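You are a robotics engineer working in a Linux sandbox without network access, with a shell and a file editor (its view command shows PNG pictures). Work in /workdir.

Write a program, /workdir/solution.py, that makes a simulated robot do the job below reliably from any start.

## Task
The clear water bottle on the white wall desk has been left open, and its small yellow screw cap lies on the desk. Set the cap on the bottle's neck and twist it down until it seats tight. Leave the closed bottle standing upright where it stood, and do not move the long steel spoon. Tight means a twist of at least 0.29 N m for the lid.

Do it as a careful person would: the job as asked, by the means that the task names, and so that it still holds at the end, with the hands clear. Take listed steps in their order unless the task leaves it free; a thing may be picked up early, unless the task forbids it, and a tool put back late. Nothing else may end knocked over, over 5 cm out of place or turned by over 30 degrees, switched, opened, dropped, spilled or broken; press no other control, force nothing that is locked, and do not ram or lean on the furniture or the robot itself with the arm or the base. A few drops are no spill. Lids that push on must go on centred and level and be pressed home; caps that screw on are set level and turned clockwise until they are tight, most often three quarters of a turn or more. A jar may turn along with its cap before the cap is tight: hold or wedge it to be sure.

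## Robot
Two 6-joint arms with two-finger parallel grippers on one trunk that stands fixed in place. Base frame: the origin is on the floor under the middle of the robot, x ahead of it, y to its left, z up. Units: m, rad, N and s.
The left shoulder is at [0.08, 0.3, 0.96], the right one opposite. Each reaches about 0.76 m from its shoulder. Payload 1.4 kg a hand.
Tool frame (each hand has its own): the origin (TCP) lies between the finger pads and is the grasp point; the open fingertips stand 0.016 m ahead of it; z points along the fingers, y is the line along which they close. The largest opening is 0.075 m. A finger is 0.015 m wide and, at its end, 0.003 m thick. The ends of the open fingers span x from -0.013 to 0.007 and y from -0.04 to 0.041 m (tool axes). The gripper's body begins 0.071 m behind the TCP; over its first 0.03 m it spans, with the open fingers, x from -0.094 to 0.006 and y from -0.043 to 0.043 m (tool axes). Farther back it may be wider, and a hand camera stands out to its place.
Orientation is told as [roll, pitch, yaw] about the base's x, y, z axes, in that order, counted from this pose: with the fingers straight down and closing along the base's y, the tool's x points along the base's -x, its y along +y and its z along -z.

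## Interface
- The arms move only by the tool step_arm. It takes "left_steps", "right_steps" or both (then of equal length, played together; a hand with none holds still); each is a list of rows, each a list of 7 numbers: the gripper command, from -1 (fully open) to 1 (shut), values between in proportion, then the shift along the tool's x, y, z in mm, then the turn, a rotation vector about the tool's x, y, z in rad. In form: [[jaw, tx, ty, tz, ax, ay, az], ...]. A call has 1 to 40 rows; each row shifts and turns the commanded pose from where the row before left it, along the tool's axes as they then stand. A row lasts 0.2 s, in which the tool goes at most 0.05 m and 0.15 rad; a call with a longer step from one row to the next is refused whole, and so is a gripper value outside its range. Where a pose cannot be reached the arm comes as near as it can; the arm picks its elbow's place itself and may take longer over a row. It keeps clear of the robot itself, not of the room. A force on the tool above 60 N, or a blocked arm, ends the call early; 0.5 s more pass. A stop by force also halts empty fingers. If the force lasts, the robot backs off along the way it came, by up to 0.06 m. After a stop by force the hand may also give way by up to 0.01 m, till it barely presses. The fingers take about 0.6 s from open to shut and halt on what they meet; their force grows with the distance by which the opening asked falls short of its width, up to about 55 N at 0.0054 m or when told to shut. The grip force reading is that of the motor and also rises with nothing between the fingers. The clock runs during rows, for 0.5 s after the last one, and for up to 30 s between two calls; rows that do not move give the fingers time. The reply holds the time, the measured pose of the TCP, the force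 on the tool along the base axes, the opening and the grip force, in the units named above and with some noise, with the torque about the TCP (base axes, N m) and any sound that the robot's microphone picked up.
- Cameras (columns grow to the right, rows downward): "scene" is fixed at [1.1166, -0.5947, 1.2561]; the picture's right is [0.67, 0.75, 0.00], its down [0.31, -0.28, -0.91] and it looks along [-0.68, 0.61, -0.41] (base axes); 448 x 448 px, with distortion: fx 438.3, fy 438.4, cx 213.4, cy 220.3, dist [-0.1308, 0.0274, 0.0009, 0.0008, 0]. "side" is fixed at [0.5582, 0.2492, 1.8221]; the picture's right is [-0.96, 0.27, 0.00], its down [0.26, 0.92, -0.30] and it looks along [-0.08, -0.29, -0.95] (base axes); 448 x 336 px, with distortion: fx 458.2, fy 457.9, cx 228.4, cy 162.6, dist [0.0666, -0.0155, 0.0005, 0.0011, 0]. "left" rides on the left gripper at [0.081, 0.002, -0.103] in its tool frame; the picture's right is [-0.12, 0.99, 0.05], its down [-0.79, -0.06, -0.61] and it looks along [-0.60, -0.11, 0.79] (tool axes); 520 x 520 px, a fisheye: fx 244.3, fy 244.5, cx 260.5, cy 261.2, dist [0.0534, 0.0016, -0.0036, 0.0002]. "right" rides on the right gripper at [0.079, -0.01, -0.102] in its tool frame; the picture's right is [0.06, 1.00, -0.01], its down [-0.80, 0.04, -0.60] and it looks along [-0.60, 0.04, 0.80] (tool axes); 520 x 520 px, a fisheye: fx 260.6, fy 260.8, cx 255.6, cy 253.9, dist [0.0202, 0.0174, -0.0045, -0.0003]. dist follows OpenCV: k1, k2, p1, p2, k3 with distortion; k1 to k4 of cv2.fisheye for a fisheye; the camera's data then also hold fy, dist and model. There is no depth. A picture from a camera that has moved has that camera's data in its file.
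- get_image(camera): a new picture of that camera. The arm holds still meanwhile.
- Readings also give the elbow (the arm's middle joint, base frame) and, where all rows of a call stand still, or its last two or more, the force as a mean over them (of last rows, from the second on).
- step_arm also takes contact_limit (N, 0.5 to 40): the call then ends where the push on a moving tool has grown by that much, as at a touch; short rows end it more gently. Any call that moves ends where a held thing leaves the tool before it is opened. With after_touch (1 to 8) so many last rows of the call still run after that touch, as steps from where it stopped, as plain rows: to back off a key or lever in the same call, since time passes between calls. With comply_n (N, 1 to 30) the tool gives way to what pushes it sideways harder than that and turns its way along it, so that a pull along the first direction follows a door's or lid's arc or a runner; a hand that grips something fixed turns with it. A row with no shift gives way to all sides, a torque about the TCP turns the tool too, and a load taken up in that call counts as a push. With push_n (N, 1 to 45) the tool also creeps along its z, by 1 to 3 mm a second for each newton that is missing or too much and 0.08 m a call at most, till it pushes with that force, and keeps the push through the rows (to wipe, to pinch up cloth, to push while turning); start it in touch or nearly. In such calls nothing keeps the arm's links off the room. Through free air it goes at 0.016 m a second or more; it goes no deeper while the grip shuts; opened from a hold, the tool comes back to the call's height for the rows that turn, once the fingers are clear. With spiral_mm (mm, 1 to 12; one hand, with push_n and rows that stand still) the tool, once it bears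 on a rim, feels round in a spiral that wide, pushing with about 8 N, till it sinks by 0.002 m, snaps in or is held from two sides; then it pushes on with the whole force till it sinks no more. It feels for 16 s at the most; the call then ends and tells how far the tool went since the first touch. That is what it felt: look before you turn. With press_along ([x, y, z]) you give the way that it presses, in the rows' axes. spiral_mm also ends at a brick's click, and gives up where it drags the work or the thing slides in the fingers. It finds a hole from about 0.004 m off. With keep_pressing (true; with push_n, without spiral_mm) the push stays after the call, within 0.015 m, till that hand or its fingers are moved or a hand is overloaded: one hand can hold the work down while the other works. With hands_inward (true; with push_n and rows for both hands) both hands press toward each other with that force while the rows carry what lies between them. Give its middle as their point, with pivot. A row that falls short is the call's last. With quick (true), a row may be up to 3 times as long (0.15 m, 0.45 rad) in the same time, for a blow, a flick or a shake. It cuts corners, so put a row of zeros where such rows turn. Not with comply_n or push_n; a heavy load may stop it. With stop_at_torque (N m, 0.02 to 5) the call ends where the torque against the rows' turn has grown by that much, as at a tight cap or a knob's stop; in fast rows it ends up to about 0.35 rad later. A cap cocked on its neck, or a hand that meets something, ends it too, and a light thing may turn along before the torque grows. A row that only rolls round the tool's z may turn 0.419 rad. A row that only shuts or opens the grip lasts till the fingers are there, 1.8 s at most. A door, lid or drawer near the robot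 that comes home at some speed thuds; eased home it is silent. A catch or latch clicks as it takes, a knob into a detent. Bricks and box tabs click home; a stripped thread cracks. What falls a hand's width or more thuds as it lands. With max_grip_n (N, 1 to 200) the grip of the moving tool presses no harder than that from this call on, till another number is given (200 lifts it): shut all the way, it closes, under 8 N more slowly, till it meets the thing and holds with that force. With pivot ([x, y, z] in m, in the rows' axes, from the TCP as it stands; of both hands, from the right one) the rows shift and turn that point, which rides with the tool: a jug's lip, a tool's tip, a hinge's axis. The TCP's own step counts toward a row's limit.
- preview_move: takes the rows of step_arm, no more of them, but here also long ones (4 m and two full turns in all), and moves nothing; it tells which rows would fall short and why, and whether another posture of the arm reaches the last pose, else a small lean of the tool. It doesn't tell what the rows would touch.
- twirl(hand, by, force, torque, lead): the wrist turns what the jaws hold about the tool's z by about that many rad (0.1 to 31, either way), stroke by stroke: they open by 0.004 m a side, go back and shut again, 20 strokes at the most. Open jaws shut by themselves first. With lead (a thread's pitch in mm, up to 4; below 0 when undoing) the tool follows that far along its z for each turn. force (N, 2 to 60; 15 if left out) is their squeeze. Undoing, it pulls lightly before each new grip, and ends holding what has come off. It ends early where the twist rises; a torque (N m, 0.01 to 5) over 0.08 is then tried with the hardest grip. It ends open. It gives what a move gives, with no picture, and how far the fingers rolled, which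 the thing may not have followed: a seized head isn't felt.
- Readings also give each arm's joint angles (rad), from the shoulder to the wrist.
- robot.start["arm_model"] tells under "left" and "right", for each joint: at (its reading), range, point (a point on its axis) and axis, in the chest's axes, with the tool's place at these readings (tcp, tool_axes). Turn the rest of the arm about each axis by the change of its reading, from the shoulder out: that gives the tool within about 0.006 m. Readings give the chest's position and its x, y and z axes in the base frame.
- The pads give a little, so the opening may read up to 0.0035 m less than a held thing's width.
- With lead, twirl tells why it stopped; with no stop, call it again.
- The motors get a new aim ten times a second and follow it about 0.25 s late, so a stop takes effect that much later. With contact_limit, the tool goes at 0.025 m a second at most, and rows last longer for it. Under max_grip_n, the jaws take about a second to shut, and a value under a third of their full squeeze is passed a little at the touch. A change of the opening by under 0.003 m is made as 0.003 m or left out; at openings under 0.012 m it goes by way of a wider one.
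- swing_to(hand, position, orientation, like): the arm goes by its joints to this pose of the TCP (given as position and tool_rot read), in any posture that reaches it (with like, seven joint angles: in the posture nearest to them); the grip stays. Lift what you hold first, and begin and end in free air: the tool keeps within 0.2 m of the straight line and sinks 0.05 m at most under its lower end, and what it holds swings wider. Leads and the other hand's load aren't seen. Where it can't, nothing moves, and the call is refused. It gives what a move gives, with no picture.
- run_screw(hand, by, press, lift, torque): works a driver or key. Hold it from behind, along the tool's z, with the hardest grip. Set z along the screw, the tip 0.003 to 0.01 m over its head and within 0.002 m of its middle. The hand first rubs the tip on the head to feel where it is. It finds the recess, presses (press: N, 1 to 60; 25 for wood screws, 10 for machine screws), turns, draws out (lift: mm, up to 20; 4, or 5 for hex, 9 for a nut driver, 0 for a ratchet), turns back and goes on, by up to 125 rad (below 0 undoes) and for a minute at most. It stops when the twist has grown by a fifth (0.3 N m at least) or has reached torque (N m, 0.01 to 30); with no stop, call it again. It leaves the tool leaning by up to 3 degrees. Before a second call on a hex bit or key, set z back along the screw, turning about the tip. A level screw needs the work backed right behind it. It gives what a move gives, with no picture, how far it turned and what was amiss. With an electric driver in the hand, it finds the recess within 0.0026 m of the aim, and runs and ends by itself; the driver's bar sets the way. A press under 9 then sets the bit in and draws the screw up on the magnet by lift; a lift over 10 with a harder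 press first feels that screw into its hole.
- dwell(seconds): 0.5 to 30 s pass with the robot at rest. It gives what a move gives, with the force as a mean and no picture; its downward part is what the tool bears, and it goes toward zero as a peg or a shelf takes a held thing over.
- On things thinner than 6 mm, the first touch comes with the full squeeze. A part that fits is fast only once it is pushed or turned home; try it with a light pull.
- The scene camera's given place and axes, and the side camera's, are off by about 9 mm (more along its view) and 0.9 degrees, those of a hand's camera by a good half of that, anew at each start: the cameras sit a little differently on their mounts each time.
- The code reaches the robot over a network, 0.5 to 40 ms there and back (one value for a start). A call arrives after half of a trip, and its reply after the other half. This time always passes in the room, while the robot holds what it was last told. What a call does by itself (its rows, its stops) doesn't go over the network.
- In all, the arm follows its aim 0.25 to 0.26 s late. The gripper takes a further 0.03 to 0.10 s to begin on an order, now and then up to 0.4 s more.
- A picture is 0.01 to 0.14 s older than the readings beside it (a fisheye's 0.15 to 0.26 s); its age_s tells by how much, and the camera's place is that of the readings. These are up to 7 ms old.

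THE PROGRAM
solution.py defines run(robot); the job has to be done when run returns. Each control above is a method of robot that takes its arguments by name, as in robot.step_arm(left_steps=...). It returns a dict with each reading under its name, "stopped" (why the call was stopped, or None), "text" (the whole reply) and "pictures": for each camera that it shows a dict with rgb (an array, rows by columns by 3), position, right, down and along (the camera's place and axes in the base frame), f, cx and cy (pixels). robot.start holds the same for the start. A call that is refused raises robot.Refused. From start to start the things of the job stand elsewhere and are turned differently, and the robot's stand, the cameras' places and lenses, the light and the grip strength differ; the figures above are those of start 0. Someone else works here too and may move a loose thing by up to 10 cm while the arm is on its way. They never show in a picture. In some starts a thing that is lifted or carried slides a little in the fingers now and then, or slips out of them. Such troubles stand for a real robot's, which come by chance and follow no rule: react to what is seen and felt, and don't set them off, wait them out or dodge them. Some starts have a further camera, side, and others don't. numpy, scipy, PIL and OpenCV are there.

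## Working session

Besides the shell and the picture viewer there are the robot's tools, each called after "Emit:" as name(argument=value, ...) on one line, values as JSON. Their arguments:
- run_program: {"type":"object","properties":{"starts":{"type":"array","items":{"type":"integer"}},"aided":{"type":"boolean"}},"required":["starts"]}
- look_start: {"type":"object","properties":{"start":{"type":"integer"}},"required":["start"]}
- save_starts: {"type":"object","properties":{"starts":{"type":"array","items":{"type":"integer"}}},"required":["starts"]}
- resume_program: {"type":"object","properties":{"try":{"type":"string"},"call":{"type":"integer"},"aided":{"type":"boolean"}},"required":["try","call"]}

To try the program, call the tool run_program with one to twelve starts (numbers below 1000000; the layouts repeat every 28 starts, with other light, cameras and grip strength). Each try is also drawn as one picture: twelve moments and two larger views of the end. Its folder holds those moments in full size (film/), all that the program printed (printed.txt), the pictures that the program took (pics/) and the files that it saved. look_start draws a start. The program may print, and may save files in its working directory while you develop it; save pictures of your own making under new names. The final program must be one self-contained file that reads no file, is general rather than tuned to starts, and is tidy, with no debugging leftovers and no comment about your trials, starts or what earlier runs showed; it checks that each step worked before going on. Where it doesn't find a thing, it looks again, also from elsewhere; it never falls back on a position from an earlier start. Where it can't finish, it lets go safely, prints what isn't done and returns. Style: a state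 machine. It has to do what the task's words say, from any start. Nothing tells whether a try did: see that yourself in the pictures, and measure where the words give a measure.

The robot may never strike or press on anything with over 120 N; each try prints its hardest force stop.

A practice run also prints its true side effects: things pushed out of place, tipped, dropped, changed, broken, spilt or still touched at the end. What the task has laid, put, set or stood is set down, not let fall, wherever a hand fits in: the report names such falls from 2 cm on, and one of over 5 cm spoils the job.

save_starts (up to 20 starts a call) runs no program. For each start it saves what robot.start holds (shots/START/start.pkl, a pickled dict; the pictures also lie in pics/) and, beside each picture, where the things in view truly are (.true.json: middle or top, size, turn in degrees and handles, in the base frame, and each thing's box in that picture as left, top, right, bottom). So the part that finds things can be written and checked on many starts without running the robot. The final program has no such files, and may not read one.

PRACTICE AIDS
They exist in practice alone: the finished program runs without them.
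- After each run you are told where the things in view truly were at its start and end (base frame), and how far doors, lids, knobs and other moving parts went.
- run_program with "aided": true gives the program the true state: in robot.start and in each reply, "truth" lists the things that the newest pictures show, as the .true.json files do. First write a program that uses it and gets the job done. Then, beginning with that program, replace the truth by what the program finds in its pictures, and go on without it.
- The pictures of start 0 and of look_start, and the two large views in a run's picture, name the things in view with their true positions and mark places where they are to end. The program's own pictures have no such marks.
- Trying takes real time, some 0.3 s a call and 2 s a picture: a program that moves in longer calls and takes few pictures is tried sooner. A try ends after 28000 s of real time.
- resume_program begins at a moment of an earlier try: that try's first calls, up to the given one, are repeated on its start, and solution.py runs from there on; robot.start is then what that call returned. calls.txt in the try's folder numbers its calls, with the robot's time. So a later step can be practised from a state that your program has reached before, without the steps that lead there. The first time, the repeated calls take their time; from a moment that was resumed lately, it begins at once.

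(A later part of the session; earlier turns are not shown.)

```bash
cd /workdir && cat dev/parts/p0* dev/parts/p1* dev/parts/p2* dev/parts/p3*
```

```text
from typing import NamedTuple

import cv2
import numpy as np
from scipy import ndimage
from scipy.spatial.transform import Rotation


# ---------------------------------------------------------------- geometry

X, Y, Z = np.eye(3)
UP = Z
TOOL_DOWN = np.diag([-1.0, 1.0, -1.0])
rad = np.radians


def norm(v):
    return np.linalg.norm(v, axis=-1)


def unit(v):
    v = np.asarray(v, float)
    return v / np.maximum(norm(v), 1e-12)[..., None]


def turn(vector):
    return Rotation.from_rotvec(vector).as_matrix()


def spin(axis, angles):
    return turn(np.multiply.outer(angles, axis))


def turn_of(matrix):
    return Rotation.from_matrix(matrix).as_rotvec()


def tipping(axis):
    """The least rotation that takes the base's z to `axis`."""
    cross = np.cross(UP, axis)
    return turn(unit(cross) * np.arctan2(norm(cross), axis[2]))


def level(heading):
    heading = np.asarray(heading, float)
    return np.stack([np.cos(heading), np.sin(heading), 0 * heading], -1)


def attitude(heading, lean):
    """Tool axes whose fingers close level and lean from straight down toward `heading`."""
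    return spin(Z, heading) @ spin(Y, -lean) @ TOOL_DOWN


class Pose(NamedTuple):
    position: np.ndarray
    axes: np.ndarray

    def place(self, local):
        return self.position + np.asarray(local) @ self.axes.T

    def local(self, point):
        return (np.asarray(point) - self.position) @ self.axes

    def shifted(self, by):
        return Pose(self.position + by, self.axes)

    def turned(self, vector, about):
        rotation = turn(vector)
        return Pose(about + rotation @ (self.position - about), rotation @ self.axes)


def pose_holding(point, local, axes):
    """The pose with these axes that has its own point `local` at `point`."""
    return Pose(point - axes @ np.asarray(local), axes)


def rows_between(start, end, step, swing):
    return max(norm(end.position - start.position) / step, norm(turn_of(end.axes @ start.axes.T)) / swing)


def eased(rows):
    """Shares of a way that takes so many rows at full speed, with a gentle start and end."""
    paces = [0.5] + [1.0] * int(np.ceil(max(rows - 1.4, 0))) + [0.6, 0.3] if rows > 0.5 else [1.0]
    return np.cumsum(paces) / np.sum(paces)


def straight_path(start, end, step=0.02, swing=0.08):
    shift, rotation = end.position - start.position, turn_of(end.axes @ start.axes.T)
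    return [Pose(start.position + shift * t, turn(rotation * t) @ start.axes)
            for t in eased(rows_between(start, end, step, swing))]


# -------------------------------------------------------------- kinematics

class Linkage:
    """Closed-form kinematics of one arm.

    A posture is: the heading of the arm's plane, the bends of shoulder, elbow
    and wrist in that plane (upward), the wrist's yaw and the hand's roll.
    """

    def __init__(self, model, chest):
        point, axis = np.array(model["point"]) + chest, np.array(model["axis"])
        at, limits = np.array(model["at"]), np.array(model["range"])
        axes = Rotation.from_matrix(np.array(model["tool_axes"]).T).as_matrix()
        wrist = point[6] + axis[6] * ((point[5] - point[6]) @ axis[6])
        links = np.diff([point[1], point[3], point[4], wrist], axis=0)
        self.base = np.array([*point[0, :2], point[1, 2]])
        self.offset = norm(point[1] - self.base)
        self.lengths = norm(links)
        self.wrist = (wrist - model["tcp"] - chest) @ axes
        rises = np.arctan2(links[:, 2], links @ np.cross(axis[1], UP))
        bends = -np.diff([0.0, *rises])
        self.bend_limits = limits[[1, 3, 4]] + (bends - at[[1, 3, 4]])[:, None]
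        self.yaw_limit = np.ptp(limits[5]) / 2
        self.roll_limit = np.ptp(limits[6]) / 2

    def bearing(self, point):
        return np.arctan2(point[1] - self.base[1], point[0] - self.base[0])

    def distance(self, point):
        return norm((point - self.base)[..., :2])

    def solve(self, pose):
        """The posture for a pose, and the angle it has to spare (below 0: out of reach)."""
        wrist = pose.place(self.wrist)
        heading = self.bearing(wrist)
        out, across = level(heading), level(heading + np.pi / 2)
        finger = pose.axes[:, 2]
        yaw = np.arcsin(np.clip(finger @ across, -1, 1))
        third = np.arctan2(finger[2], finger @ out)
        side = np.cos(yaw) * across - np.sin(yaw) * (np.cos(third) * out + np.sin(third) * UP)
        roll = np.arctan2(-side @ pose.axes[:, 0], side @ pose.axes[:, 1])
        upper, fore, link = self.lengths
        r = self.distance(wrist) - self.offset - link * np.cos(third)
        z = wrist[2] - self.base[2] - link * np.sin(third)
        stretch = (r * r + z * z - upper ** 2 - fore ** 2) / (2 * upper * fore)
        bend = np.arccos(np.clip(stretch, -1, 1))
        first = np.arctan2(z, r) + np.arctan2(fore * np.sin(bend), upper + fore * np.cos(bend))
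        bends = np.array([-first, bend, first - bend - third])
        spare = min((bends - self.bend_limits[:, 0]).min(), (self.bend_limits[:, 1] - bends).min(),
                    self.yaw_limit - abs(yaw), self.roll_limit - abs(roll), 4 * (1 - stretch))
        return np.array([heading, *-bends, yaw, roll]), spare

    def frames(self, postures):
        """The places of elbow, pitch joint and TCP, and the tool's axes."""
        heading, bends, yaw, roll = postures[:, 0], postures[:, 1:4], postures[:, 4], postures[:, 5]
        out, rises = level(heading)[:, None], np.cumsum(bends, 1)[..., None]
        links = self.lengths[:, None] * (np.cos(rises) * out + np.sin(rises) * UP)
        elbow, pitch, wrist = np.moveaxis(self.base + self.offset * out + np.cumsum(links, 1), 1, 0)
        axes = attitude(heading, bends.sum(1) + np.pi / 2) @ spin(X, -yaw) @ spin(Z, -roll)
        return elbow, pitch, wrist - axes @ self.wrist, axes

    def pose(self, posture):
        _, _, position, axes = self.frames(posture[None])
        return Pose(position[0], axes[0])

    def slopes(self, posture, local=(0, 0, 0)):
        """How far each joint moves the hand's point `local`, per rad."""
        _, _, positions, axes = self.frames(posture + 1e-4 * np.eye(7, 6))
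        places = positions + axes @ local
        return (places[:6] - places[6]) * 1e4

    def limited(self, posture):
        bends = np.clip(-posture[1:4], *self.bend_limits.T)
        return np.array([posture[0], *-bends, *posture[4:]])

    def allows(self, postures):
        """Whether postures keep off the joints' ends, with the elbow up."""
        bends = -postures[..., 1:4]
        inside = (bends > self.bend_limits[:, 0]) & (bends < self.bend_limits[:, 1])
        return (inside.all(-1) & (bends[..., 1] > 0.1) & (np.abs(postures[..., 4]) < 0.8 * self.yaw_limit)
                & (np.abs(postures[..., 5]) < self.roll_limit))


# ---------------------------------------------------------------- pictures

class Picture:
    """A picture with its camera."""

    def __init__(self, data):
        self.rgb = np.asarray(data["rgb"], np.float32)
        self.position = np.array(data["position"], float)
        self.axes = Rotation.from_matrix(np.array([data["right"], data["down"], data["along"]]).T).as_matrix()
        self.focal = np.array([data["f"], data.get("fy", data["f"])])
        self.middle = np.array([data["cx"], data["cy"]])
        self.fisheye = data.get("model") == "fisheye"
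        self.dist = np.array(data.get("dist", np.zeros(5)), float)
        red, green, blue = np.moveaxis(self.rgb, -1, 0)
        self.grey = (red + green + blue) / 3
        self.yellow = (red + green) / 2 - blue
        self.tint = 150 * self.yellow / (self.grey + 60)        # yellowness that shade changes little
        self.green = green - (red + blue) / 2

    def project(self, points):
        x, y, z = np.moveaxis((np.asarray(points) - self.position) @ self.axes, -1, 0)
        k = self.dist
        if self.fisheye:
            off = np.hypot(x, y) + 1e-12
            angle = np.arctan2(off, z)
            gain = angle * np.polyval([*k[3::-1], 1], np.minimum(angle, 1.5) ** 2) / off
            flat = x * gain, y * gain
        else:
            x, y = x / np.maximum(z, 1e-3), y / np.maximum(z, 1e-3)
            rr = np.minimum(x * x + y * y, 2.0)
            gain = np.polyval([k[4], k[1], k[0], 1], rr)
            flat = (x * gain + 2 * k[2] * x * y + k[3] * (rr + 2 * x * x),
                    y * gain + 2 * k[3] * x * y + k[2] * (rr + 2 * y * y))
        return np.stack(flat, -1) * self.focal + self.middle

    def rays(self, pixels):
        flat = ((np.asarray(pixels, float) - self.middle) / self.focal).reshape(-1, 1, 2)
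        undistort = cv2.fisheye.undistortPoints if self.fisheye else cv2.undistortPoints
        flat = undistort(flat, np.eye(3), self.dist).reshape(np.shape(pixels))
        return unit(np.concatenate([flat, np.ones_like(flat[..., :1])], -1)) @ self.axes.T

    def shows(self, pixels, border=2):
        inside = np.all((pixels > border) & (pixels < np.array(self.grey.shape[::-1]) - 1 - border), -1)
        return inside & (norm((pixels - self.middle) / self.focal) < 1.12)

    def scale(self, point):
        """Pixels per metre at a point."""
        return self.focal[0] / norm(point - self.position)

    def contour(self, points, tangents, inside):
        """Pixels of contour points and the normals there, which point away from `inside`."""
        pixels = self.project(points)
        normals = unit(self.project(points + 1e-4 * tangents) - pixels)[..., ::-1] * [1, -1]
        flip = np.sum(normals * (pixels - self.project(inside)), -1) < 0
        return pixels, np.where(flip[..., None], -normals, normals)


def sample(image, pixels):
    if image.ndim == 3:
        return np.stack([sample(channel, pixels) for channel in np.moveaxis(image, -1, 0)], -1)
    return ndimage.map_coordinates(image, [pixels[..., 1], pixels[..., 0]], order=1, mode="nearest")


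def blur(image, sigma):
    return cv2.GaussianBlur(image, (0, 0), sigma)


class Puck(NamedTuple):
    """A short cylinder whose outline can be seen up to `arc` to either side of its front."""
    radius: float
    height: float
    rounding: float = 0.0
    arc: float = np.pi

    def outline(self, eye, middle, axis):
        """Points of the outline and their tangents."""
        sight = eye - middle
        front = unit(sight - axis * (sight @ axis))
        around = lambda angle: np.cos(angle) * front + np.sin(angle) * np.cross(axis, front)
        outward = around(np.linspace(-self.arc, self.arc, 61)[:, None])
        points, tangents = [], []
        for end, bevel in ((-1, 0.0), (1, self.rounding)):
            seen = outward[(outward @ sight > self.radius) != (end * (sight @ axis) > self.height / 2)]
            edge = (self.radius - bevel) * seen + end * (self.height / 2 - bevel) * axis
            away = unit(np.cross(np.cross(axis, seen), sight - edge))
            points.append(edge + bevel * away * np.sign(np.sum(away * edge, -1))[:, None])
            tangents.append(np.cross(axis, seen))
        graze = np.arccos(min(self.radius / (sight @ front), 1.0))
        rises = np.linspace(-0.35 * self.height, 0.35 * self.height - self.rounding / 2, 6)[:, None]
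        for angle in (-graze, graze):
            points.append(self.radius * around(angle) + rises * axis)
            tangents.append(np.tile(axis, (len(rises), 1)))
        return middle + np.concatenate(points), np.concatenate(tangents)


class Fit(NamedTuple):
    point: np.ndarray
    axis: np.ndarray
    share: float        # of the outline that lies on an edge
    contrast: float     # how fast the picture falls across those edges, per pixel


def seek_puck(picture, image, puck, guess, axis, radius, depths):
    """Where, within `radius` pixels of a guess, a puck fits best: a start for fit_puck."""
    sight = guess - picture.position
    right = unit(np.cross(sight, picture.axes[:, 1]))
    across = np.stack([right, unit(np.cross(sight, right))]) / picture.scale(guess)
    steps = np.arange(-radius, radius + 0.1, max(1.0, radius / 20))
    grid = np.stack(np.meshgrid(steps, steps), -1).reshape(-1, 2)
    best = -np.inf, guess
    for depth in depths:
        middle = picture.position + sight * depth
        pixels, normals = picture.contour(*puck.outline(picture.position, middle, axis), middle)
        middles = middle + depth * grid @ across
        probes = pixels + (picture.project(middles) - picture.project(middle))[:, None]
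        fall = sample(image, probes - 1.2 * normals) - sample(image, probes + 1.2 * normals)
        scores = np.tanh(fall / 40).mean(1)
        best = max(best, (scores.max(), middles[scores.argmax()]), key=lambda pair: pair[0])
    return best[1]


def fit_puck(picture, image, puck, guess, axis, reaches, tilt=1e-4, depth=0.02):
    """Moves a puck until `image` falls across its outline. `tilt` and `depth` tell how freely.

    A colour image falls where it goes from the colour inside to that outside.
    """
    point, given = np.array(guess, float), axis
    ray = unit(point - picture.position)
    stiffness = np.diag(np.array([0.02, 0.02, 0.02, tilt, tilt]) ** -2.0)
    stiffness[:3, :3] += np.outer(ray, ray) / depth ** 2
    for reach in reaches:
        points, tangents = puck.outline(picture.position, point, axis)
        pixels, normals = picture.contour(points, tangents, point)
        steps = np.arange(-reach, reach + 0.01, 0.25)
        probes, across = pixels[:, None] + steps[:, None] * normals[:, None], 0.75 * normals[:, None]
        fall = (sample(image, probes - across) - sample(image, probes + across)) / 1.5
        if image.ndim == 3:
            change = unit(sample(image, pixels - 2.5 * normals) - sample(image, pixels + 2.5 * normals))
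            fall = np.sum(fall * change[:, None], -1)
        fall = ndimage.gaussian_filter1d(fall, 1.5, axis=1, mode="nearest")
        best = np.argmax(fall * np.exp(-0.5 * (steps / reach) ** 2), axis=1)
        contrast = fall[np.arange(len(best)), best]
        peak = np.maximum(fall - 0.8 * contrast[:, None], 0) * (np.abs(steps - steps[best, None]) <= 1) + 1e-9
        offsets = (peak @ steps) / peak.sum(1)
        usable = picture.shows(pixels) & (contrast > 3)
        if usable.sum() < 8:
            return Fit(point, axis, 0.0, 0.0)
        hinges = tipping(axis).T[:2]
        motions = [*np.eye(3), *(np.cross(hinge, points - point) for hinge in hinges)]
        slopes = np.stack([np.sum((picture.project(points + 1e-4 * motion) - pixels) * normals, -1) * 1e4
                           for motion in motions], -1)
        trust = usable * np.minimum(contrast / np.median(contrast[usable]), 1)
        pull = stiffness @ [0, 0, 0, *(hinges @ np.cross(axis, given))]
        change = np.zeros(5)
        for spread in np.array([1.0, 0.5, 0.25, 0.25]) * reach:
            weighted = slopes.T * trust / (1 + ((offsets - slopes @ change) / spread) ** 2) ** 2
            change = np.linalg.solve(weighted @ slopes + stiffness, weighted @ offsets + pull)
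        point, axis = point + change[:3], turn(change[3:] @ hinges) @ axis
    good = usable & (np.abs(offsets - slopes @ change) < 0.8)
    return Fit(point, axis, good.mean(), np.median(contrast[good]) if good.any() else 0.0)


def crossing(origins, directions):
    """The point nearest to some lines."""
    across = [np.eye(3) - np.outer(ray, ray) for ray in unit(directions)]
    return np.linalg.solve(sum(across), sum(part @ origin for part, origin in zip(across, origins)))


# an open finger's outline as the hand's camera sees it: slanted edge, tip and back (tool axes)
FINGER_OUTLINE = np.array([[-0.0355, 0.038, -0.022], [-0.0086, 0.038, 0.016], [0.005, 0.038, 0.016],
                           [0.005, 0.0402, 0.016], [0.005, 0.0443, -0.008], [0.005, 0.057, -0.04]])
MOUNT_DOUBT = np.array([0.003, 0.003, 0.006])       # of a hand camera's place, in its own axes


def edges_of(picture):
    """The edges in a picture, as products of slopes, so that those of several pictures can be added."""
    image = np.sqrt(blur(picture.rgb, 0.7) + 4)
    dx, dy = cv2.Sobel(image, cv2.CV_32F, 1, 0), cv2.Sobel(image, cv2.CV_32F, 0, 1)
    return np.stack([dx * dx, 2 * dx * dy, dy * dy]).mean(-1) / ((dx * dx + dy * dy).mean(-1) + 1e-6) ** 0.75


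def mount_error(picture, tool, edges):
    """How far the hand's camera sits from where it is said to be (tool axes), told by the open fingers' edges."""
    points, tangents = [], []
    for corners in (FINGER_OUTLINE, FINGER_OUTLINE * [1, -1, 1]):
        for a, b, count in zip(corners, corners[1:], (14, 4, 3, 9, 7)):
            points += [a + (b - a) * (i + 0.5) / count for i in range(count)]
            tangents += [unit(b - a)] * count
    points = tool.place(points)
    x, y = picture.contour(points, np.array(tangents) @ tool.axes.T, tool.position)[1].T
    best = np.zeros(3)
    for reach, count in ((4.0, 29), (0.35, 9), (0.12, 7)):
        steps = np.linspace(-reach, reach, count)
        errors = best + np.stack(np.meshgrid(steps, steps, steps), -1).reshape(-1, 3)
        pixels = picture.project(points - (errors * MOUNT_DOUBT @ picture.axes.T)[:, None])
        scores = sum(sample(image, pixels) @ weight for image, weight in zip(edges, (x * x, x * y, y * y)))
        best = errors[np.argmax(scores * (1 - 0.006 * norm(errors) ** 2))]
    return best * MOUNT_DOUBT @ picture.axes.T @ tool.axes
```

```bash
cd /workdir && cat dev/parts/p4* dev/parts/p5*
```

```text
# -------------------------------------------------------------------- arms

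OPENING = 0.075
HEADING, SHOULDER, ELBOW, PITCH = range(4)
# about how far friction lets each joint trail, when it falls and when it rises
TRAIL = rad([[-0.15, -0.68, -0.3, -0.4, -0.2, -0.25], [0.15, 0.55, 0.5, 0.3, 0.2, 0.22]])
STIFFNESS = np.array([80, 80, 80, 10, 10, 14])      # N m per rad
# balls that cover fingers, gripper, wrist and camera: x, y, z (tool axes) and radius
HAND_BALLS = np.array([[-0.003, 0.04, 0.004, 0.014], [-0.003, -0.04, 0.004, 0.014],
                       [-0.015, 0.046, -0.03, 0.022], [-0.015, -0.046, -0.03, 0.022],
                       [-0.035, 0.055, -0.072, 0.034], [-0.035, -0.055, -0.072, 0.034],
                       [-0.044, 0, -0.095, 0.052], [-0.044, 0, -0.166, 0.042], [-0.1, 0, -0.17, 0.042],
                       [0.03, 0, -0.115, 0.018], [0.082, 0, -0.105, 0.024]])
FOREARM = np.linspace(0, 1, 5)
BALL_RADII = np.array([*HAND_BALLS[:, 3], *np.full(len(FOREARM), 0.05)])
CLEARANCE = 0.02


class Trouble(Exception):
    """A step did not work out."""


class Room(NamedTuple):
    """What an arm keeps off: balls, and a floor."""
    middles: np.ndarray
    radii: np.ndarray
    floor: float

    def clearance(self, balls):
        gaps = (norm(balls[..., None, :] - self.middles) - self.radii).min(-1)
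        return (np.minimum(gaps, balls[..., 2] - self.floor) - BALL_RADII).min(-1)


class Arm:
    """One arm with its camera.

    Its commands lead each joint by what friction and load make it trail, and its
    poses are the readings turned by `skew`, so that upright things are seen upright.
    """

    def __init__(self, robot, name):
        self.robot, self.name = robot, name
        self.link = Linkage(robot.start["arm_model"][name], np.array(robot.start["chest position"]))
        self.side = np.sign(self.link.base[1])
        self.skew = np.eye(3)
        self.read(robot.start)
        self.command = self.reading
        self.jaw, self.load = -1.0, 0.0
        self.leads = TRAIL.copy()
        picture = Picture(robot.start["pictures"][name])
        self.camera = Pose(self.reading.local(picture.position), self.reading.axes.T @ picture.axes)
        self.lens, self.edges = self.camera.position, []
        self.calibrate(picture)

    def calibrate(self, picture):
        """Finds where the camera truly sits in the hand, from its first few pictures of the open fingers."""
        if len(self.edges) < 4 and self.jaw == -1:
            self.edges.append(edges_of(picture))
            self.lens = self.camera.position + mount_error(picture, self.reading, sum(self.edges))

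    def read(self, reply):
        value = lambda key: np.array(reply[f"{self.name}_{key}"], float)
        axes = Rotation.from_euler("xyz", value("tool_rot")).as_matrix() @ TOOL_DOWN
        self.reading = Pose(value("position"), axes)
        self.force, self.moment = value("contact_force"), value("moment")
        self.width = float(value("width"))

    @property
    def pose(self):
        return Pose(self.reading.position, self.skew @ self.reading.axes)

    @property
    def posture(self):
        return self.link.solve(self.reading)[0]

    @property
    def aim(self):
        """The commanded posture."""
        return self.link.solve(self.command)[0]

    def sag(self, posture):
        """How far each joint gives under a newton in the fingers."""
        return self.link.slopes(posture)[:, 2] / STIFFNESS

    def solve(self, pose):
        return self.link.solve(Pose(pose.position, self.skew.T @ pose.axes))

    def reaches(self, *poses):
        return all(self.solve(pose)[1] > 0.12 for pose in poses)

    def balls(self, postures):
        elbow, pitch, position, axes = self.link.frames(np.reshape(postures, (-1, 6)))
        hand = position[:, None] + HAND_BALLS[:, :3] @ (self.skew @ axes).transpose(0, 2, 1)
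        forearm = pitch[:, None] + FOREARM[:, None] * (elbow - pitch)[:, None]
        return np.concatenate([hand, forearm], 1).reshape(*np.shape(postures)[:-1], -1, 3)

    def look(self):
        """A picture of the hand's camera, which also tells where the tool has come to."""
        picture = Picture(self.robot.get_image(camera=self.name)["pictures"][self.name])
        self.reading = pose_holding(picture.position, self.camera.position, picture.axes @ self.camera.axes.T)
        self.calibrate(picture)
        picture.position = self.pose.place(self.lens)
        picture.axes = self.skew @ picture.axes
        return picture

    def level_by(self, axis):
        """Takes an axis in the last picture for upright. Gives what becomes of that picture's points."""
        rotation, about = tipping(axis).T, self.reading.position
        self.skew = rotation @ self.skew
        return lambda point: about + rotation @ (point - about)

    def send(self, commands, rest=0, **options):
        """Runs through commanded poses, a row for each, and rests for some rows."""
        poses = [self.command, *commands]
        rows = [[self.jaw, *(1000 * a.local(b.position)).tolist(), *turn_of(a.axes.T @ b.axes).tolist()]
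                for a, b in zip(poses, poses[1:])]
        rows += [[self.jaw, 0, 0, 0, 0, 0, 0]] * rest
        for first in range(0, len(rows), 40):
            try:
                reply = self.robot.step_arm(**{f"{self.name}_steps": rows[first:first + 40]}, **options)
            except self.robot.Refused as refusal:
                raise Trouble(f"a move of the {self.name} arm was refused: {refusal}")
            self.read(reply)
            if reply["stopped"] or "out of reach" in reply["text"]:
                self.anchor(reply)
                raise Trouble(f"the {self.name} arm was stopped: {reply['stopped'] or 'out of reach'}")
            self.command = poses[min(first + 40, len(commands))]

    def anchor(self, reply):
        """After a stop the commanded pose is unknown: this sets it to where the hand has come."""
        self.command, self.load = self.reading, 0.0
        position, orientation, like = (reply[f"{self.name}_{key}"] for key in ("position", "tool_rot", "joint angles"))
        try:
            self.read(self.robot.swing_to(hand=self.name, position=position, orientation=orientation, like=like))
        except self.robot.Refused:
            pass

    def ramp(self, aim, rows=3, rest=1):
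        start, aim = self.aim, self.link.limited(aim)
        self.send([self.link.pose(start + share * (aim - start)) for share in eased(rows)], rest)

    def drive(self, postures, rest=2, free=True):
        """Takes the joints along a way. After a move through free air it learns how far they trail."""
        joints, reached, aim = np.arange(6), self.posture, self.aim
        moved, rising, commands = np.zeros(6, bool), np.zeros(6, int), []
        for posture in postures:
            moving = np.abs(posture - reached) > rad(0.05)
            rising = np.where(moving, posture > reached, rising)
            reached = np.where(moving, posture, reached)
            aim = np.where(moving, posture + self.leads[rising, joints] + self.load * self.sag(posture), aim)
            moved |= moving
            commands.append(self.link.pose(self.link.limited(aim)))
        self.send(commands, rest)
        if free:
            self.leads[rising, joints] += 0.3 * moved * (reached - self.posture)
            self.leads = np.clip(self.leads, TRAIL - rad(0.5), TRAIL + rad(0.5))

    def follow(self, path, **options):
        postures, spares = zip(*map(self.solve, path))
        if min(spares) < -0.03:
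            raise Trouble(f"the {self.name} arm cannot reach {path[-1].position.round(2)}")
        self.drive(postures, **options)

    def move(self, target, step=0.012, **options):
        self.follow(straight_path(self.pose, target, step), **options)

    def nudge(self, local, shift, joints, weights=(1, 1, 1), tries=10):
        """Shifts the hand's point `local` a little, by few joints. They stick and slip, so it tries repeatedly."""
        goal, middle = self.pose.place(local) + shift, self.leads.mean(0)
        for _ in range(tries):
            posture, change = self.posture, np.zeros(6)
            slopes = self.link.slopes(posture, local) * weights
            miss = (goal - self.pose.place(local)) * weights
            change[joints] = np.linalg.lstsq(slopes[joints].T, miss, rcond=0.05)[0]
            moving = norm(slopes) * np.abs(change) > 0.0005
            if not moving.any():
                break
            lead = self.aim - posture
            lead = np.where(moving & ((lead - middle) * change < 0), middle, lead)
            self.ramp(posture + lead + moving * change, max(2, norm(miss) / 0.004))
        D('      nudge', _, mm(goal - self.pose.place(local)))  #D

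    def swing(self, target, room):
        """Goes by the joints, which stays within reach, and round what is in the way."""
        start, (end, spare) = self.posture, self.solve(target)
        if spare < 0:
            raise Trouble(f"the {self.name} arm cannot reach {target.position.round(2)}")
        bulges = np.random.default_rng(0).normal(size=(400, 6)) * np.linspace(0, 0.6, 400)[:, None]
        shares = np.linspace(0, 1, 25)[:, None]
        ways = start + shares * (end - start) + np.sin(np.pi * shares) * bulges[:, None]
        balls = self.balls(ways)
        gaps, lengths = room.clearance(balls), norm(np.diff(balls, axis=1)).max(-1)
        wanted = np.minimum(0.06, np.minimum(gaps[0, 0] + 0.3 * shares, gaps[0, -1] + 0.3 * (1 - shares)))[:, 0]
        costs = lengths.sum(1) + 20 * np.maximum(wanted - gaps, 0).max(1)
        usable = gaps.min(1) > min(CLEARANCE, gaps[0, 0], gaps[0, -1]) - 0.005
        usable &= self.link.allows(ways[:, 4:-2]).all(1)
        if not usable.any():
            raise Trouble(f"the {self.name} arm finds no clear way to {target.position.round(2)}")
        best = np.argmin(np.where(usable, costs, np.inf))
        rows = np.cumsum([0, *np.maximum(lengths[best] / 0.025, np.abs(np.diff(ways[best], axis=0)).sum(1) / 0.11)])
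        shares = np.interp(eased(rows[-1]) * rows[-1], rows, shares[:, 0])[:, None]
        self.drive(start + shares * (end - start) + np.sin(np.pi * shares) * bulges[best])

    def bear(self, load):
        """Takes up so many newtons of weight."""
        self.ramp(self.aim + (load - self.load) * self.sag(self.posture), 4, rest=2)
        self.load = load

    def relax(self):
        """Stops pressing on what the hand touches."""
        self.ramp(self.posture + self.leads.mean(0), 1)
        self.load = 0.0

    def back_off(self, distance, rise=0.0):
        """Draws the hand back along its fingers, as far as it can up to that distance."""
        for share in (1.0, 0.6, 0.3):
            target = self.pose.shifted(share * (rise * UP - distance * self.pose.axes[:, 2]))
            if self.solve(target)[1] > 0.02:
                return self.move(target)

    def open(self, width=OPENING):
        self.jaw = 1 - 2 * width / OPENING
        self.send([], rest=3)

    def shut(self, force):
        self.jaw = 1.0
        self.send([], rest=2, max_grip_n=force)

    def holds(self, width):
        return self.jaw == 1 and abs(self.width - width) < 0.14 * width


# ------------------------------------------------------- the bottle and cap

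CAP = Puck(0.0155, 0.013, rounding=0.003)
RING = Puck(0.016, 0.0045, arc=rad(115))    # the yellow band left on the neck
CLOSURE = Puck(0.0157, 0.0192, rounding=0.003)      # that band together with the cap on it
NECK_RADIUS, WATER_RADIUS, BODY_RADIUS = 0.013, 0.031, 0.032
# heights along the bottle, from the middle of the ring
MOUTH, WATER, LABEL_TOP, LABEL_FOOT, FOOT = 0.013, -0.070, -0.090, -0.140, -0.1985
ON_RIM, SET_ON, SCREWED_ON = MOUTH + CAP.height / 2, 0.0132, 0.011      # of the cap's middle
TOPS = {False: (RING, 0.0), True: (CLOSURE, 0.0073)}      # the yellow part of an open and a capped bottle
DEPTHS = 0.85, 0.92, 1.0, 1.08, 1.16


def yellowness(picture, puck, middle):
    """The usual tint within a puck's outline."""
    rim = puck.outline(picture.position, middle, UP)[0] - middle
    return np.median(sample(picture.tint, picture.project(middle + np.linspace(0.2, 0.8, 4)[:, None, None] * rim)))


def fit_cap(picture, guess, radii, axis=UP, distance_known=True):
    """The best fit of the cap, sought within each of some radii (pixels) of a guess."""
    depths, depth = ((1.0,), 0.0005) if distance_known else (DEPTHS, 0.02)
    fits = []
    for radius in radii:
        start = seek_puck(picture, picture.tint, CAP, guess, axis, radius, depths)
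        rough = fit_puck(picture, picture.tint, CAP, start, axis, (4, 3), depth=depth)
        fits.append(fit_puck(picture, picture.rgb, CAP, rough.point, axis, (3, 2, 2), tilt=rad(8)))
    return max(fits, key=lambda fit: fit.share)


def fit_top(picture, guess, capped, reach):
    """The ring of an open or capped bottle, within `reach` of a guess."""
    puck, height = TOPS[capped]
    start = seek_puck(picture, picture.yellow, puck, guess + height * UP, UP, reach * picture.scale(guess), DEPTHS)
    top = fit_puck(picture, picture.yellow, puck, start, UP, (3, 3, 2, 2))
    return top._replace(point=top.point - height * UP)


def fit_ring(picture, guess, cap, radius):
    """The ring under a cap. Close under it only its lower edge shows, which doesn't tell how far it is."""
    pixels, normals = picture.contour(*CAP.outline(picture.position, cap.point, cap.axis), cap.point)
    hull = cv2.convexHull(np.rint(pixels + 1.5 * normals).astype(np.int32))
    image = cv2.fillConvexPoly(picture.yellow.copy(), hull, 0)
    if cap.point[2] - guess[2] < MOUTH + 0.009:
        puck, depths, depth = RING._replace(arc=rad(80)), (1.0,), 1e-5
    else:
        puck, depths, depth = RING, DEPTHS, 0.02
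    start = seek_puck(picture, image, RING, guess, UP, radius, depths)
    return fit_puck(picture, image, puck, start, UP, (3, 3, 2, 2), depth=depth)


def label_match(picture, rings, axis, tilts):
    """For each place of the ring and tilt of the bottle: how well label and water match, up to 1."""
    sight = picture.position - rings.mean(0)
    front = unit(sight - axis * (sight @ axis))
    side = np.cross(axis, front)
    graze = np.arccos(min(BODY_RADIUS / (sight @ front), 0.9))
    rotations = turn(tilts).transpose(0, 2, 1)

    def fall(image, points, tangents, inside):
        points, tangents, inside = (np.atleast_2d(v) @ rotations for v in (points, tangents, inside))
        pixels, normals = picture.contour(rings[:, None] + points, tangents, rings[:, None] + inside)
        return picture.shows(pixels) * (sample(image, pixels - normals) - sample(image, pixels + normals))

    def circle(height, radius, arc, inward):
        angles = np.linspace(-arc, arc, 15)[:, None]
        outward = np.cos(angles) * front + np.sin(angles) * side
        points = radius * outward + height * axis
        return points, np.cross(axis, outward), points + 0.005 * inward * axis if inward else height * axis

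    spine = np.tile(np.linspace(LABEL_TOP, LABEL_FOOT, 8), 2)[:, None] * axis
    flank = BODY_RADIUS * (np.cos(graze) * front + np.repeat([[-1], [1]], 8, 0) * np.sin(graze) * side)
    marks = [fall(picture.grey, *circle(LABEL_TOP, BODY_RADIUS, 0.9 * graze, -1)) / 40,
             fall(picture.green, *circle(LABEL_FOOT, BODY_RADIUS, 0.9 * graze, 1)) / 12,
             np.abs(fall(picture.grey, spine + flank, np.tile(axis, (16, 1)), spine)) / 40]
    if sight @ axis > WATER + 0.05:
        marks.append(-fall(picture.grey, *circle(WATER, WATER_RADIUS, 1.2 * graze, 0)) / 40)
    return np.mean([np.tanh(mark).mean(1) for mark in marks], axis=0)


class Bottle(NamedTuple):
    ring: np.ndarray
    axis: np.ndarray
    match: float = 0.0
    capped: bool = False

    def at(self, height):
        return self.ring + height * self.axis


def fit_label(picture, ring, axis=UP, span=rad(9)):
    """The bottle that hangs on a ring seen at about this place."""
    ray, distance = unit(ring - picture.position), norm(ring - picture.position)
    doubt = distance ** 2 * (0.06 if ray @ axis < -0.2 else 0.25)
    toward = unit(np.cross(ray, axis))
    directions = np.stack([toward, np.cross(axis, toward)])
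    depth, tilt, reach = 0.0, np.zeros(3), np.array([span, span, 2.4 * doubt])
    for counts in np.array([[9, 9, 3], [3, 3, 2], [2, 2, 2], [2, 2, 2]]):
        grid = np.stack(np.meshgrid(*(np.linspace(-1, 1, 2 * n + 1) for n in counts)), -1).reshape(-1, 3) * reach
        tilts, depths = tilt + grid[:, :2] @ directions, depth + grid[:, 2]
        match = label_match(picture, ring + depths[:, None] * ray, axis, tilts)
        best = np.argmax(match - 0.02 * (depths / doubt) ** 2 - 0.05 * (norm(tilts) / rad(9)) ** 2)
        tilt, depth, reach = tilts[best], depths[best], 1.2 * reach / counts
    return Bottle(ring + depth * ray, turn(tilt) @ axis, match[best])


def fit_body(picture, bottle, span):
    """The bottle by its label alone, for when the ring is hidden or near."""
    middle = (LABEL_TOP + LABEL_FOOT) / 2
    ray = unit(bottle.at(middle) - picture.position)
    side = unit(np.cross(ray, bottle.axis))
    down, ahead = np.cross(ray, side), np.cross(bottle.axis, side)
    state, reach = np.zeros(5), np.array([span, span, span, rad(4), rad(4)])
    for counts in np.array([[8, 8, 2, 1, 0], [2, 2, 2, 2, 0], [2, 2, 2, 1, 1], [1, 1, 1, 1, 1], [1, 1, 1, 1, 1]]):
        steps = (np.arange(-n, n + 1) / max(n, 1) for n in counts)
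        states = state + np.stack(np.meshgrid(*steps), -1).reshape(-1, 5) * reach
        tilts = states[:, 3:] @ [ahead, side]
        rings = bottle.at(middle) + states[:, :3] @ [side, down, ray] - middle * (turn(tilts) @ bottle.axis)
        match = label_match(picture, rings, bottle.axis, tilts)
        best = np.argmax(match - 0.01 * np.sum((states / [span, span, span, rad(4), rad(2)]) ** 2, -1))
        state, reach = states[best], np.where(counts > 0, reach / np.maximum(counts, 1.7), reach)
    return Bottle(rings[best], turn(tilts[best]) @ bottle.axis, match[best])
```

```bash
cd /workdir && cat dev/parts/p6* dev/parts/p7*; cat dev/logwrap.py; cat dev/sm.py; cat dev/tr.sh; cat dev/t36.py
```

```text
# ------------------------------------------------------------ finding things

WORKING_HEIGHTS = 0.8, 1.1      # where the arms can work on a neck
CELL = 0.005
CELLS = np.stack(np.meshgrid(*[np.arange(-70, 71) * CELL] * 2, [0.0], indexing="ij"), -1)[:, :, 0]


def yellow_rays(picture, count):
    """Toward the spots that stand out most in yellow."""
    tint = picture.yellow / (blur(picture.grey, 1.5) + 60)
    lift = np.max([blur(tint, size) - blur(tint, 2.5 * size) for size in (1.5, 3, 6, 12)], axis=0)
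    rows, columns = np.nonzero((lift == ndimage.maximum_filter(lift, 9)) & (lift > 0.03))
    pixels = np.stack([columns, rows], -1)[np.argsort(-lift[rows, columns])].astype(float)
    pixels = pixels[picture.shows(pixels)][:count]
    return picture.rays(pixels) if len(pixels) else []


def fit_bottle(picture, guess, reach=0.02):
    """The bottle, open or capped, whose ring lies within `reach` of a guess."""
    top = fit_top(picture, guess, True, reach)
    capped = bool(top.share * yellowness(picture, CLOSURE, top.point + TOPS[True][1] * UP) > 45)
    puck, height = TOPS[capped]
    bottle = fit_label(picture, (top if capped else fit_top(picture, guess, False, reach)).point)
    top = fit_puck(picture, picture.yellow, puck, bottle.at(height), bottle.axis, (2, 2), depth=0.001)
    bottle = fit_label(picture, top.point - height * bottle.axis)
    return bottle._replace(match=bottle.match * min(1.0, top.share / 0.8), capped=capped)


def find_bottle(picture):
    """The bottle anywhere in a picture, or None."""
    steps = np.linspace(-rad(8), rad(8), 7)
    tilts = np.array([[a, b, 0] for a in steps for b in steps])
    guesses = []
    for ray in yellow_rays(picture, 18):
        rings = picture.position + np.geomspace(0.1, 0.9, 45)[:, None] * ray
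        rings = np.repeat(rings[(rings[:, 2] > WORKING_HEIGHTS[0]) & (rings[:, 2] < WORKING_HEIGHTS[1])], len(tilts), 0)
        if len(rings):
            match = label_match(picture, rings, UP, np.resize(tilts, rings.shape))
            guesses.append((match.max(), rings[match.argmax()]))
    guesses.sort(key=lambda guess: -guess[0])
    bottles = [fit_bottle(picture, ring) for _, ring in guesses[:5]]
    return max((bottle for bottle in bottles if bottle.match > 0.5), key=lambda bottle: bottle.match, default=None)


def find_cap(picture, bottle):
    """The middle of the cap, which lies on the desk beside the bottle, or None."""
    foot, axis = bottle.at(FOOT), bottle.axis
    best, found = 0.0, None
    for ray in yellow_rays(picture, 8):
        distance = ((foot - picture.position) @ axis + CAP.height / 2) / min(ray @ axis, -1e-3)
        guess = picture.position + distance * ray
        if distance > 0 and norm(guess - foot) < 0.5 and norm(np.cross(bottle.ring - guess, ray)) > 0.025:
            cap = fit_cap(picture, guess, [12], axis, distance_known=False)
            fits = abs(np.log(norm(cap.point - picture.position) / distance)) < 0.2
            inside = yellowness(picture, CAP, cap.point)
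            if fits and cap.share > 0.7 and inside > 55 and cap.share * inside > best:
                ray = unit(cap.point - picture.position)
                best, found = cap.share * inside, picture.position + distance * ray
    return found


def bare_desk(picture, bottle, cap):
    """Which of the CELLS round the bottle's foot show bare desk."""
    foot = bottle.at(FOOT)
    points = foot + CELLS @ tipping(bottle.axis).T
    pixels = picture.project(points)
    colours = sample(np.log(blur(picture.rgb, 1.2) + 20), pixels)
    changes = norm(np.concatenate(np.gradient(colours, axis=(0, 1)), -1))
    spine = picture.project(bottle.at(np.linspace(FOOT, MOUTH, 20)[:, None]))
    hidden = norm(pixels[:, :, None] - spine).min(-1) < 1.2 * BODY_RADIUS * picture.scale(bottle.at(LABEL_TOP))
    plain = ndimage.binary_opening(picture.shows(pixels) & ~hidden & (changes < 0.08), iterations=3)
    patches = ndimage.label(plain)[0]
    beside = np.bincount(patches[plain & (norm(CELLS) < 0.08)], minlength=1)
    bare = np.isin(patches, np.flatnonzero(beside > 30)) | (norm(CELLS) < 0.05)
    return bare if cap is None else bare | (norm(points - cap) < 0.045)


# ----------------------------------------------------------------- planning

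CAP_LEANS = rad([38, 34, 42, 30, 26, 45, 48])
STANDOFF = 0.09                             # where the hand waits before the cap
NECK_GRIP, NECK_HEIGHT = np.array([-0.002, 0, 0.008]), 0.004
HOLD_LEAN, HOLD_HEIGHT = rad(76), -0.108
WATCH_GAP, WATCH_HEIGHT = 0.24, 0.03        # of the watching camera, from the ring
LIFT = 0.016
BOTTLE_HEIGHTS = np.linspace(FOOT, 0.015, 15)
BOTTLE_RADII = np.interp(BOTTLE_HEIGHTS, [WATER, -0.01], [BODY_RADIUS + 0.002, RING.radius + 0.002])


def cap_grip(lean, above=0.002):
    """The place of the cap's middle in the hand when the fingertips end so far above its lower rim."""
    return np.array([0.005, 0, 0.016]) + attitude(0, lean).T @ [0.001, 0, CAP.height / 2 - above]


def room_round(ring):
    return Room(ring + BOTTLE_HEIGHTS[:, None] * UP, BOTTLE_RADII, ring[2] + FOOT)


def headings(near, far, ring):
    """The turning hand's headings beside the holding one: at a stroke's start, when it seats, at the end."""
    return np.sort(far.link.bearing(ring) - near.side * rad([58, 88, 112]))[::-1]


def workable(near, far, ring, lean):
    """Whether one hand can hold a bottle that stands here and the other turn its cap."""
    first, middle, last = headings(near, far, ring)
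    bearing = far.link.bearing(ring)
    beyond = ring + 0.006 * level(near.link.bearing(ring))
    turning = [pose_holding(beyond + height * UP, cap_grip(lean) + gap * Z, attitude(heading, lean))
               for heading, height, gap in ((last, 0.018, 0), (first, 0.018, 0), (middle, 0.04, 0),
                                            (middle, 0.04, 0.05))]
    holding = Pose(ring + HOLD_HEIGHT * UP + 0.018 * level(bearing), attitude(bearing, HOLD_LEAN))
    return far.reaches(holding) and near.reaches(*turning)


def watch_pose(arm, ring):
    """The pose in which the hand's camera looks level at the neck and has the label in view, too."""
    bearing, along = arm.link.bearing(ring), arm.camera.axes[:, 2]
    axes = attitude(bearing, rad(98) + np.arctan2(along[0], along[2]))
    return pose_holding(ring - WATCH_GAP * level(bearing) + WATCH_HEIGHT * UP, arm.lens, axes)


def cap_approaches(arm, cap, leans=CAP_LEANS):
    """Headings and leans with which the arm gets to the cap, the handiest first, and the room that they take."""
    for swerve in rad([0, -12, 12, -24, 24, -36, 36, -48, 48]):
        for lean in leans:
            heading = arm.link.bearing(cap) + swerve
            poses = [pose_holding(cap, cap_grip(lean) + gap * Z, attitude(heading, lean))
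                     for gap in np.linspace(0, STANDOFF, 4)]
            camera_clear = poses[0].place(arm.lens)[2] > cap[2] + 0.016
            if camera_clear and arm.reaches(*poses, poses[0].shifted(0.008 * level(arm.link.bearing(cap)))):
                yield heading, lean, arm.balls([arm.solve(pose)[0] for pose in poses])


def free_radius(bare):
    """For each of the CELLS: how far round it the desk is bare."""
    return ndimage.distance_transform_edt(np.pad(ndimage.binary_closing(bare, iterations=2), 1))[1:-1, 1:-1] * CELL


def plan_work(near, far, ring, cap, bare):
    """The nearest place for the bottle that lets the work be done, and the heading and lean for the cap.

    `cap` is None where it is on the neck already.
    """
    approaches = [(None, lean, None) for lean in CAP_LEANS] if cap is None else list(cap_approaches(near, cap))
    free = free_radius(bare)
    offsets = CELLS[::2, ::2][((free > 0.065) & (norm(CELLS) > 0.03))[::2, ::2]]
    for offset in [np.zeros(3), *offsets[np.argsort(norm(offsets))]]:
        way, slack = np.linspace(0, 1, 20)[:, None] * offset, 0.015 * offset.any()
        if slack and ndimage.map_coordinates(free, (way - CELLS[0, 0])[:, :2].T / CELL, order=0).min() < 0.02:
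            continue
        if cap is not None:
            to_cap = norm((ring + way - cap)[:, :2])
            if to_cap.min() < min(0.065, to_cap[0]):
                continue
        room, leans = room_round(ring + offset)._replace(floor=0.0), {}
        for heading, lean, balls in approaches:
            if balls is None or room.clearance(balls).min() > CLEARANCE + slack:
                if lean not in leans:
                    leans[lean] = workable(near, far, ring + offset + slack * X, lean)
                if leans[lean]:
                    return ring + offset, heading, lean
    raise Trouble("there is no place where both hands can work on the bottle")


def plan_rest(arm, ring, cap, bare, lean):
    """The bare spot nearest to where the cap lay at which the arm can lay it down, and the heading for that."""
    spots = ring * [1, 1, 0] + cap * UP + CELLS[::3, ::3][(free_radius(bare) > 0.04)[::3, ::3]]
    room = room_round(ring)._replace(floor=0.0)
    for spot in spots[np.argsort(norm(spots - cap))]:
        for heading, _, balls in cap_approaches(arm, spot, [lean]):
            if room.clearance(balls).min() > CLEARANCE:
                return spot, heading
    raise Trouble("there is no place to lay the cap down")


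def least_lean(arm, poses_at, least):
    """The smallest lean with which the arm reaches all of `poses_at(lean)`."""
    for lean in np.arange(least, rad(80), rad(2)):
        if arm.reaches(*poses_at(lean)):
            return lean
    raise Trouble(f"the bottle is out of the {arm.name} arm's reach")


import pickle as _pk
class Spy:
    """Dev only: logs every call."""
    def __init__(s, robot):
        s._r = robot; s.start = robot.start; s.Refused = robot.Refused; s.log = []; s.tag = ''
    def __getattr__(s, name):
        f = getattr(s._r, name)
        def call(**kw):
            rep = f(**kw); s.log.append((s.tag, name, kw, rep)); return rep
        return call
    def save(s):
        for i in range(0, len(s.log) + 1, 40):
            _pk.dump((s.start if i == 0 else None, s.log[i:i + 40]), open('part%04d.pkl' % i, 'wb'))
    def truth(s):
        T = {t['name']: t for t in s.start.get('truth', [])}
        for _, _, _, rep in s.log:
            T.update({t['name']: t for t in rep.get('truth', [])})
        return T
def mm(v): return np.round(np.asarray(v)*1000,1).tolist()
def dg(v): return np.round(np.degrees(v),1).tolist()
def D(*a):
    with open('trace.txt','a') as f: print(*a,file=f)
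def truth_line(robot):
    T=robot.truth()
    if 'lid' not in T or 'water bottle' not in T: return ''
    l,b=T['lid'],T['water bottle']; d=np.array(l['centre'])-b['centre']
    return 'T: b%s t%s y%s | lid%s t%s y%s'%(mm(b['centre']),b.get('tilt'),b.get('yaw'),mm(d-[0,0,0.0925]),l.get('tilt'),l.get('yaw'))
import sys,glob,re
for run in sys.argv[1:]:
  for d in sorted(glob.glob('/workdir/runs/%03d_start*'%int(run)),key=lambda d:int(d.split('start')[1])):
    try: L=open(d+'/trace.txt').read().splitlines()
    except: continue
    rel=lambda l:(lambda m:float(m[2])-float(m[1]))(re.search(r'y(\S+) \| lid.* y(\S+)$',l))
    g=[l for l in L if l.startswith('  gauge')]; tw=[l for l in L if l.startswith('  twist')]; T=[l for l in L if 'T: b' in l]
    vals=[int(x) for l in tw for x in l.split('|')[0].split()[1:]]
    tot=((rel(g[-1])-rel(T[-1]))%360) if T and g and 'T: b' in g[-1] else None
    tilt=max([float(re.search(r'\] t(\S+) y\S+ \|',l)[1]) for l in T],default=None)
    shares=[float(x) for l in L if l.startswith('    shares') for x in l.split()[1:5]]
    bm=[float(l.split(']')[1].split()[0]) for l in L if l.startswith('  bottle')]
    cm=[float(l.split(']')[1].split()[0]) for l in L if l.startswith('  cap') or l.startswith('  ring')]
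    bd=[float(l.split(']')[1].split()[0]) for l in L if l.startswith('  body')]
    st=None; tr=[]
    for l in L:
        if re.match(r'^[a-z_]+$',l): st=l
        if l.startswith('TROUBLE'): tr.append(st+(':slip' if 'left the tool' in l else ':'+l[8:50]))
    print(d[14:],'gauges',len(g),'rel',tot,'hand',tw[-1].split('|')[1].split()[0] if tw else None,'last',vals[-5:],'tilt',tilt,'min share',min(shares,default=0),'bottle',min(bm,default=0),'cap/ring',min(cm,default=0),'body',min(bd,default=0),*tr)
#!/bin/bash
# tr.sh run start [grep -v pattern]
sed 's/, / /g; s/\.0\([] ]\)/\1/g' /workdir/runs/$(printf %03d $1)_start$2/trace.txt | grep -Ev "${3:-^ZZZ}"
from lib import *
class FakeRobot:
    def __init__(s,start): s.start=start
for s in range(28):
    d,T=load(s); r=FakeRobot(d)
    L,R=Arm(r,'left'),Arm(r,'right')
    B=np.array(T['water bottle']['centre'])+UP*0.092
    C=np.array(T['lid']['centre']) if 'lid' in T else np.array([0.635,0.145,B[2]-0.192])
    N,F=(L,R) if B[1]>-0.05 else (R,L)
    W,h,l=plan_work(N,F,B,C,np.ones(CELLS.shape[:2],bool))
    sp=[]
    for ph in rad([32,38,43]):
        F.camera=Pose(F.camera.position,np.stack([X,Y,np.array([-np.sin(ph),0,np.cos(ph)])],1)); sp.append(round(F.solve(watch_pose(F,W))[1],2))
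    print(s,'r',round(N.link.distance(B),2),'capr',round(N.link.distance(C),2),round(F.link.distance(C),2),'move',mm((W-B)[:2]),'swerve',dg(h-N.link.bearing(C)),'lean',dg(l),'watch spare',*sp)
```

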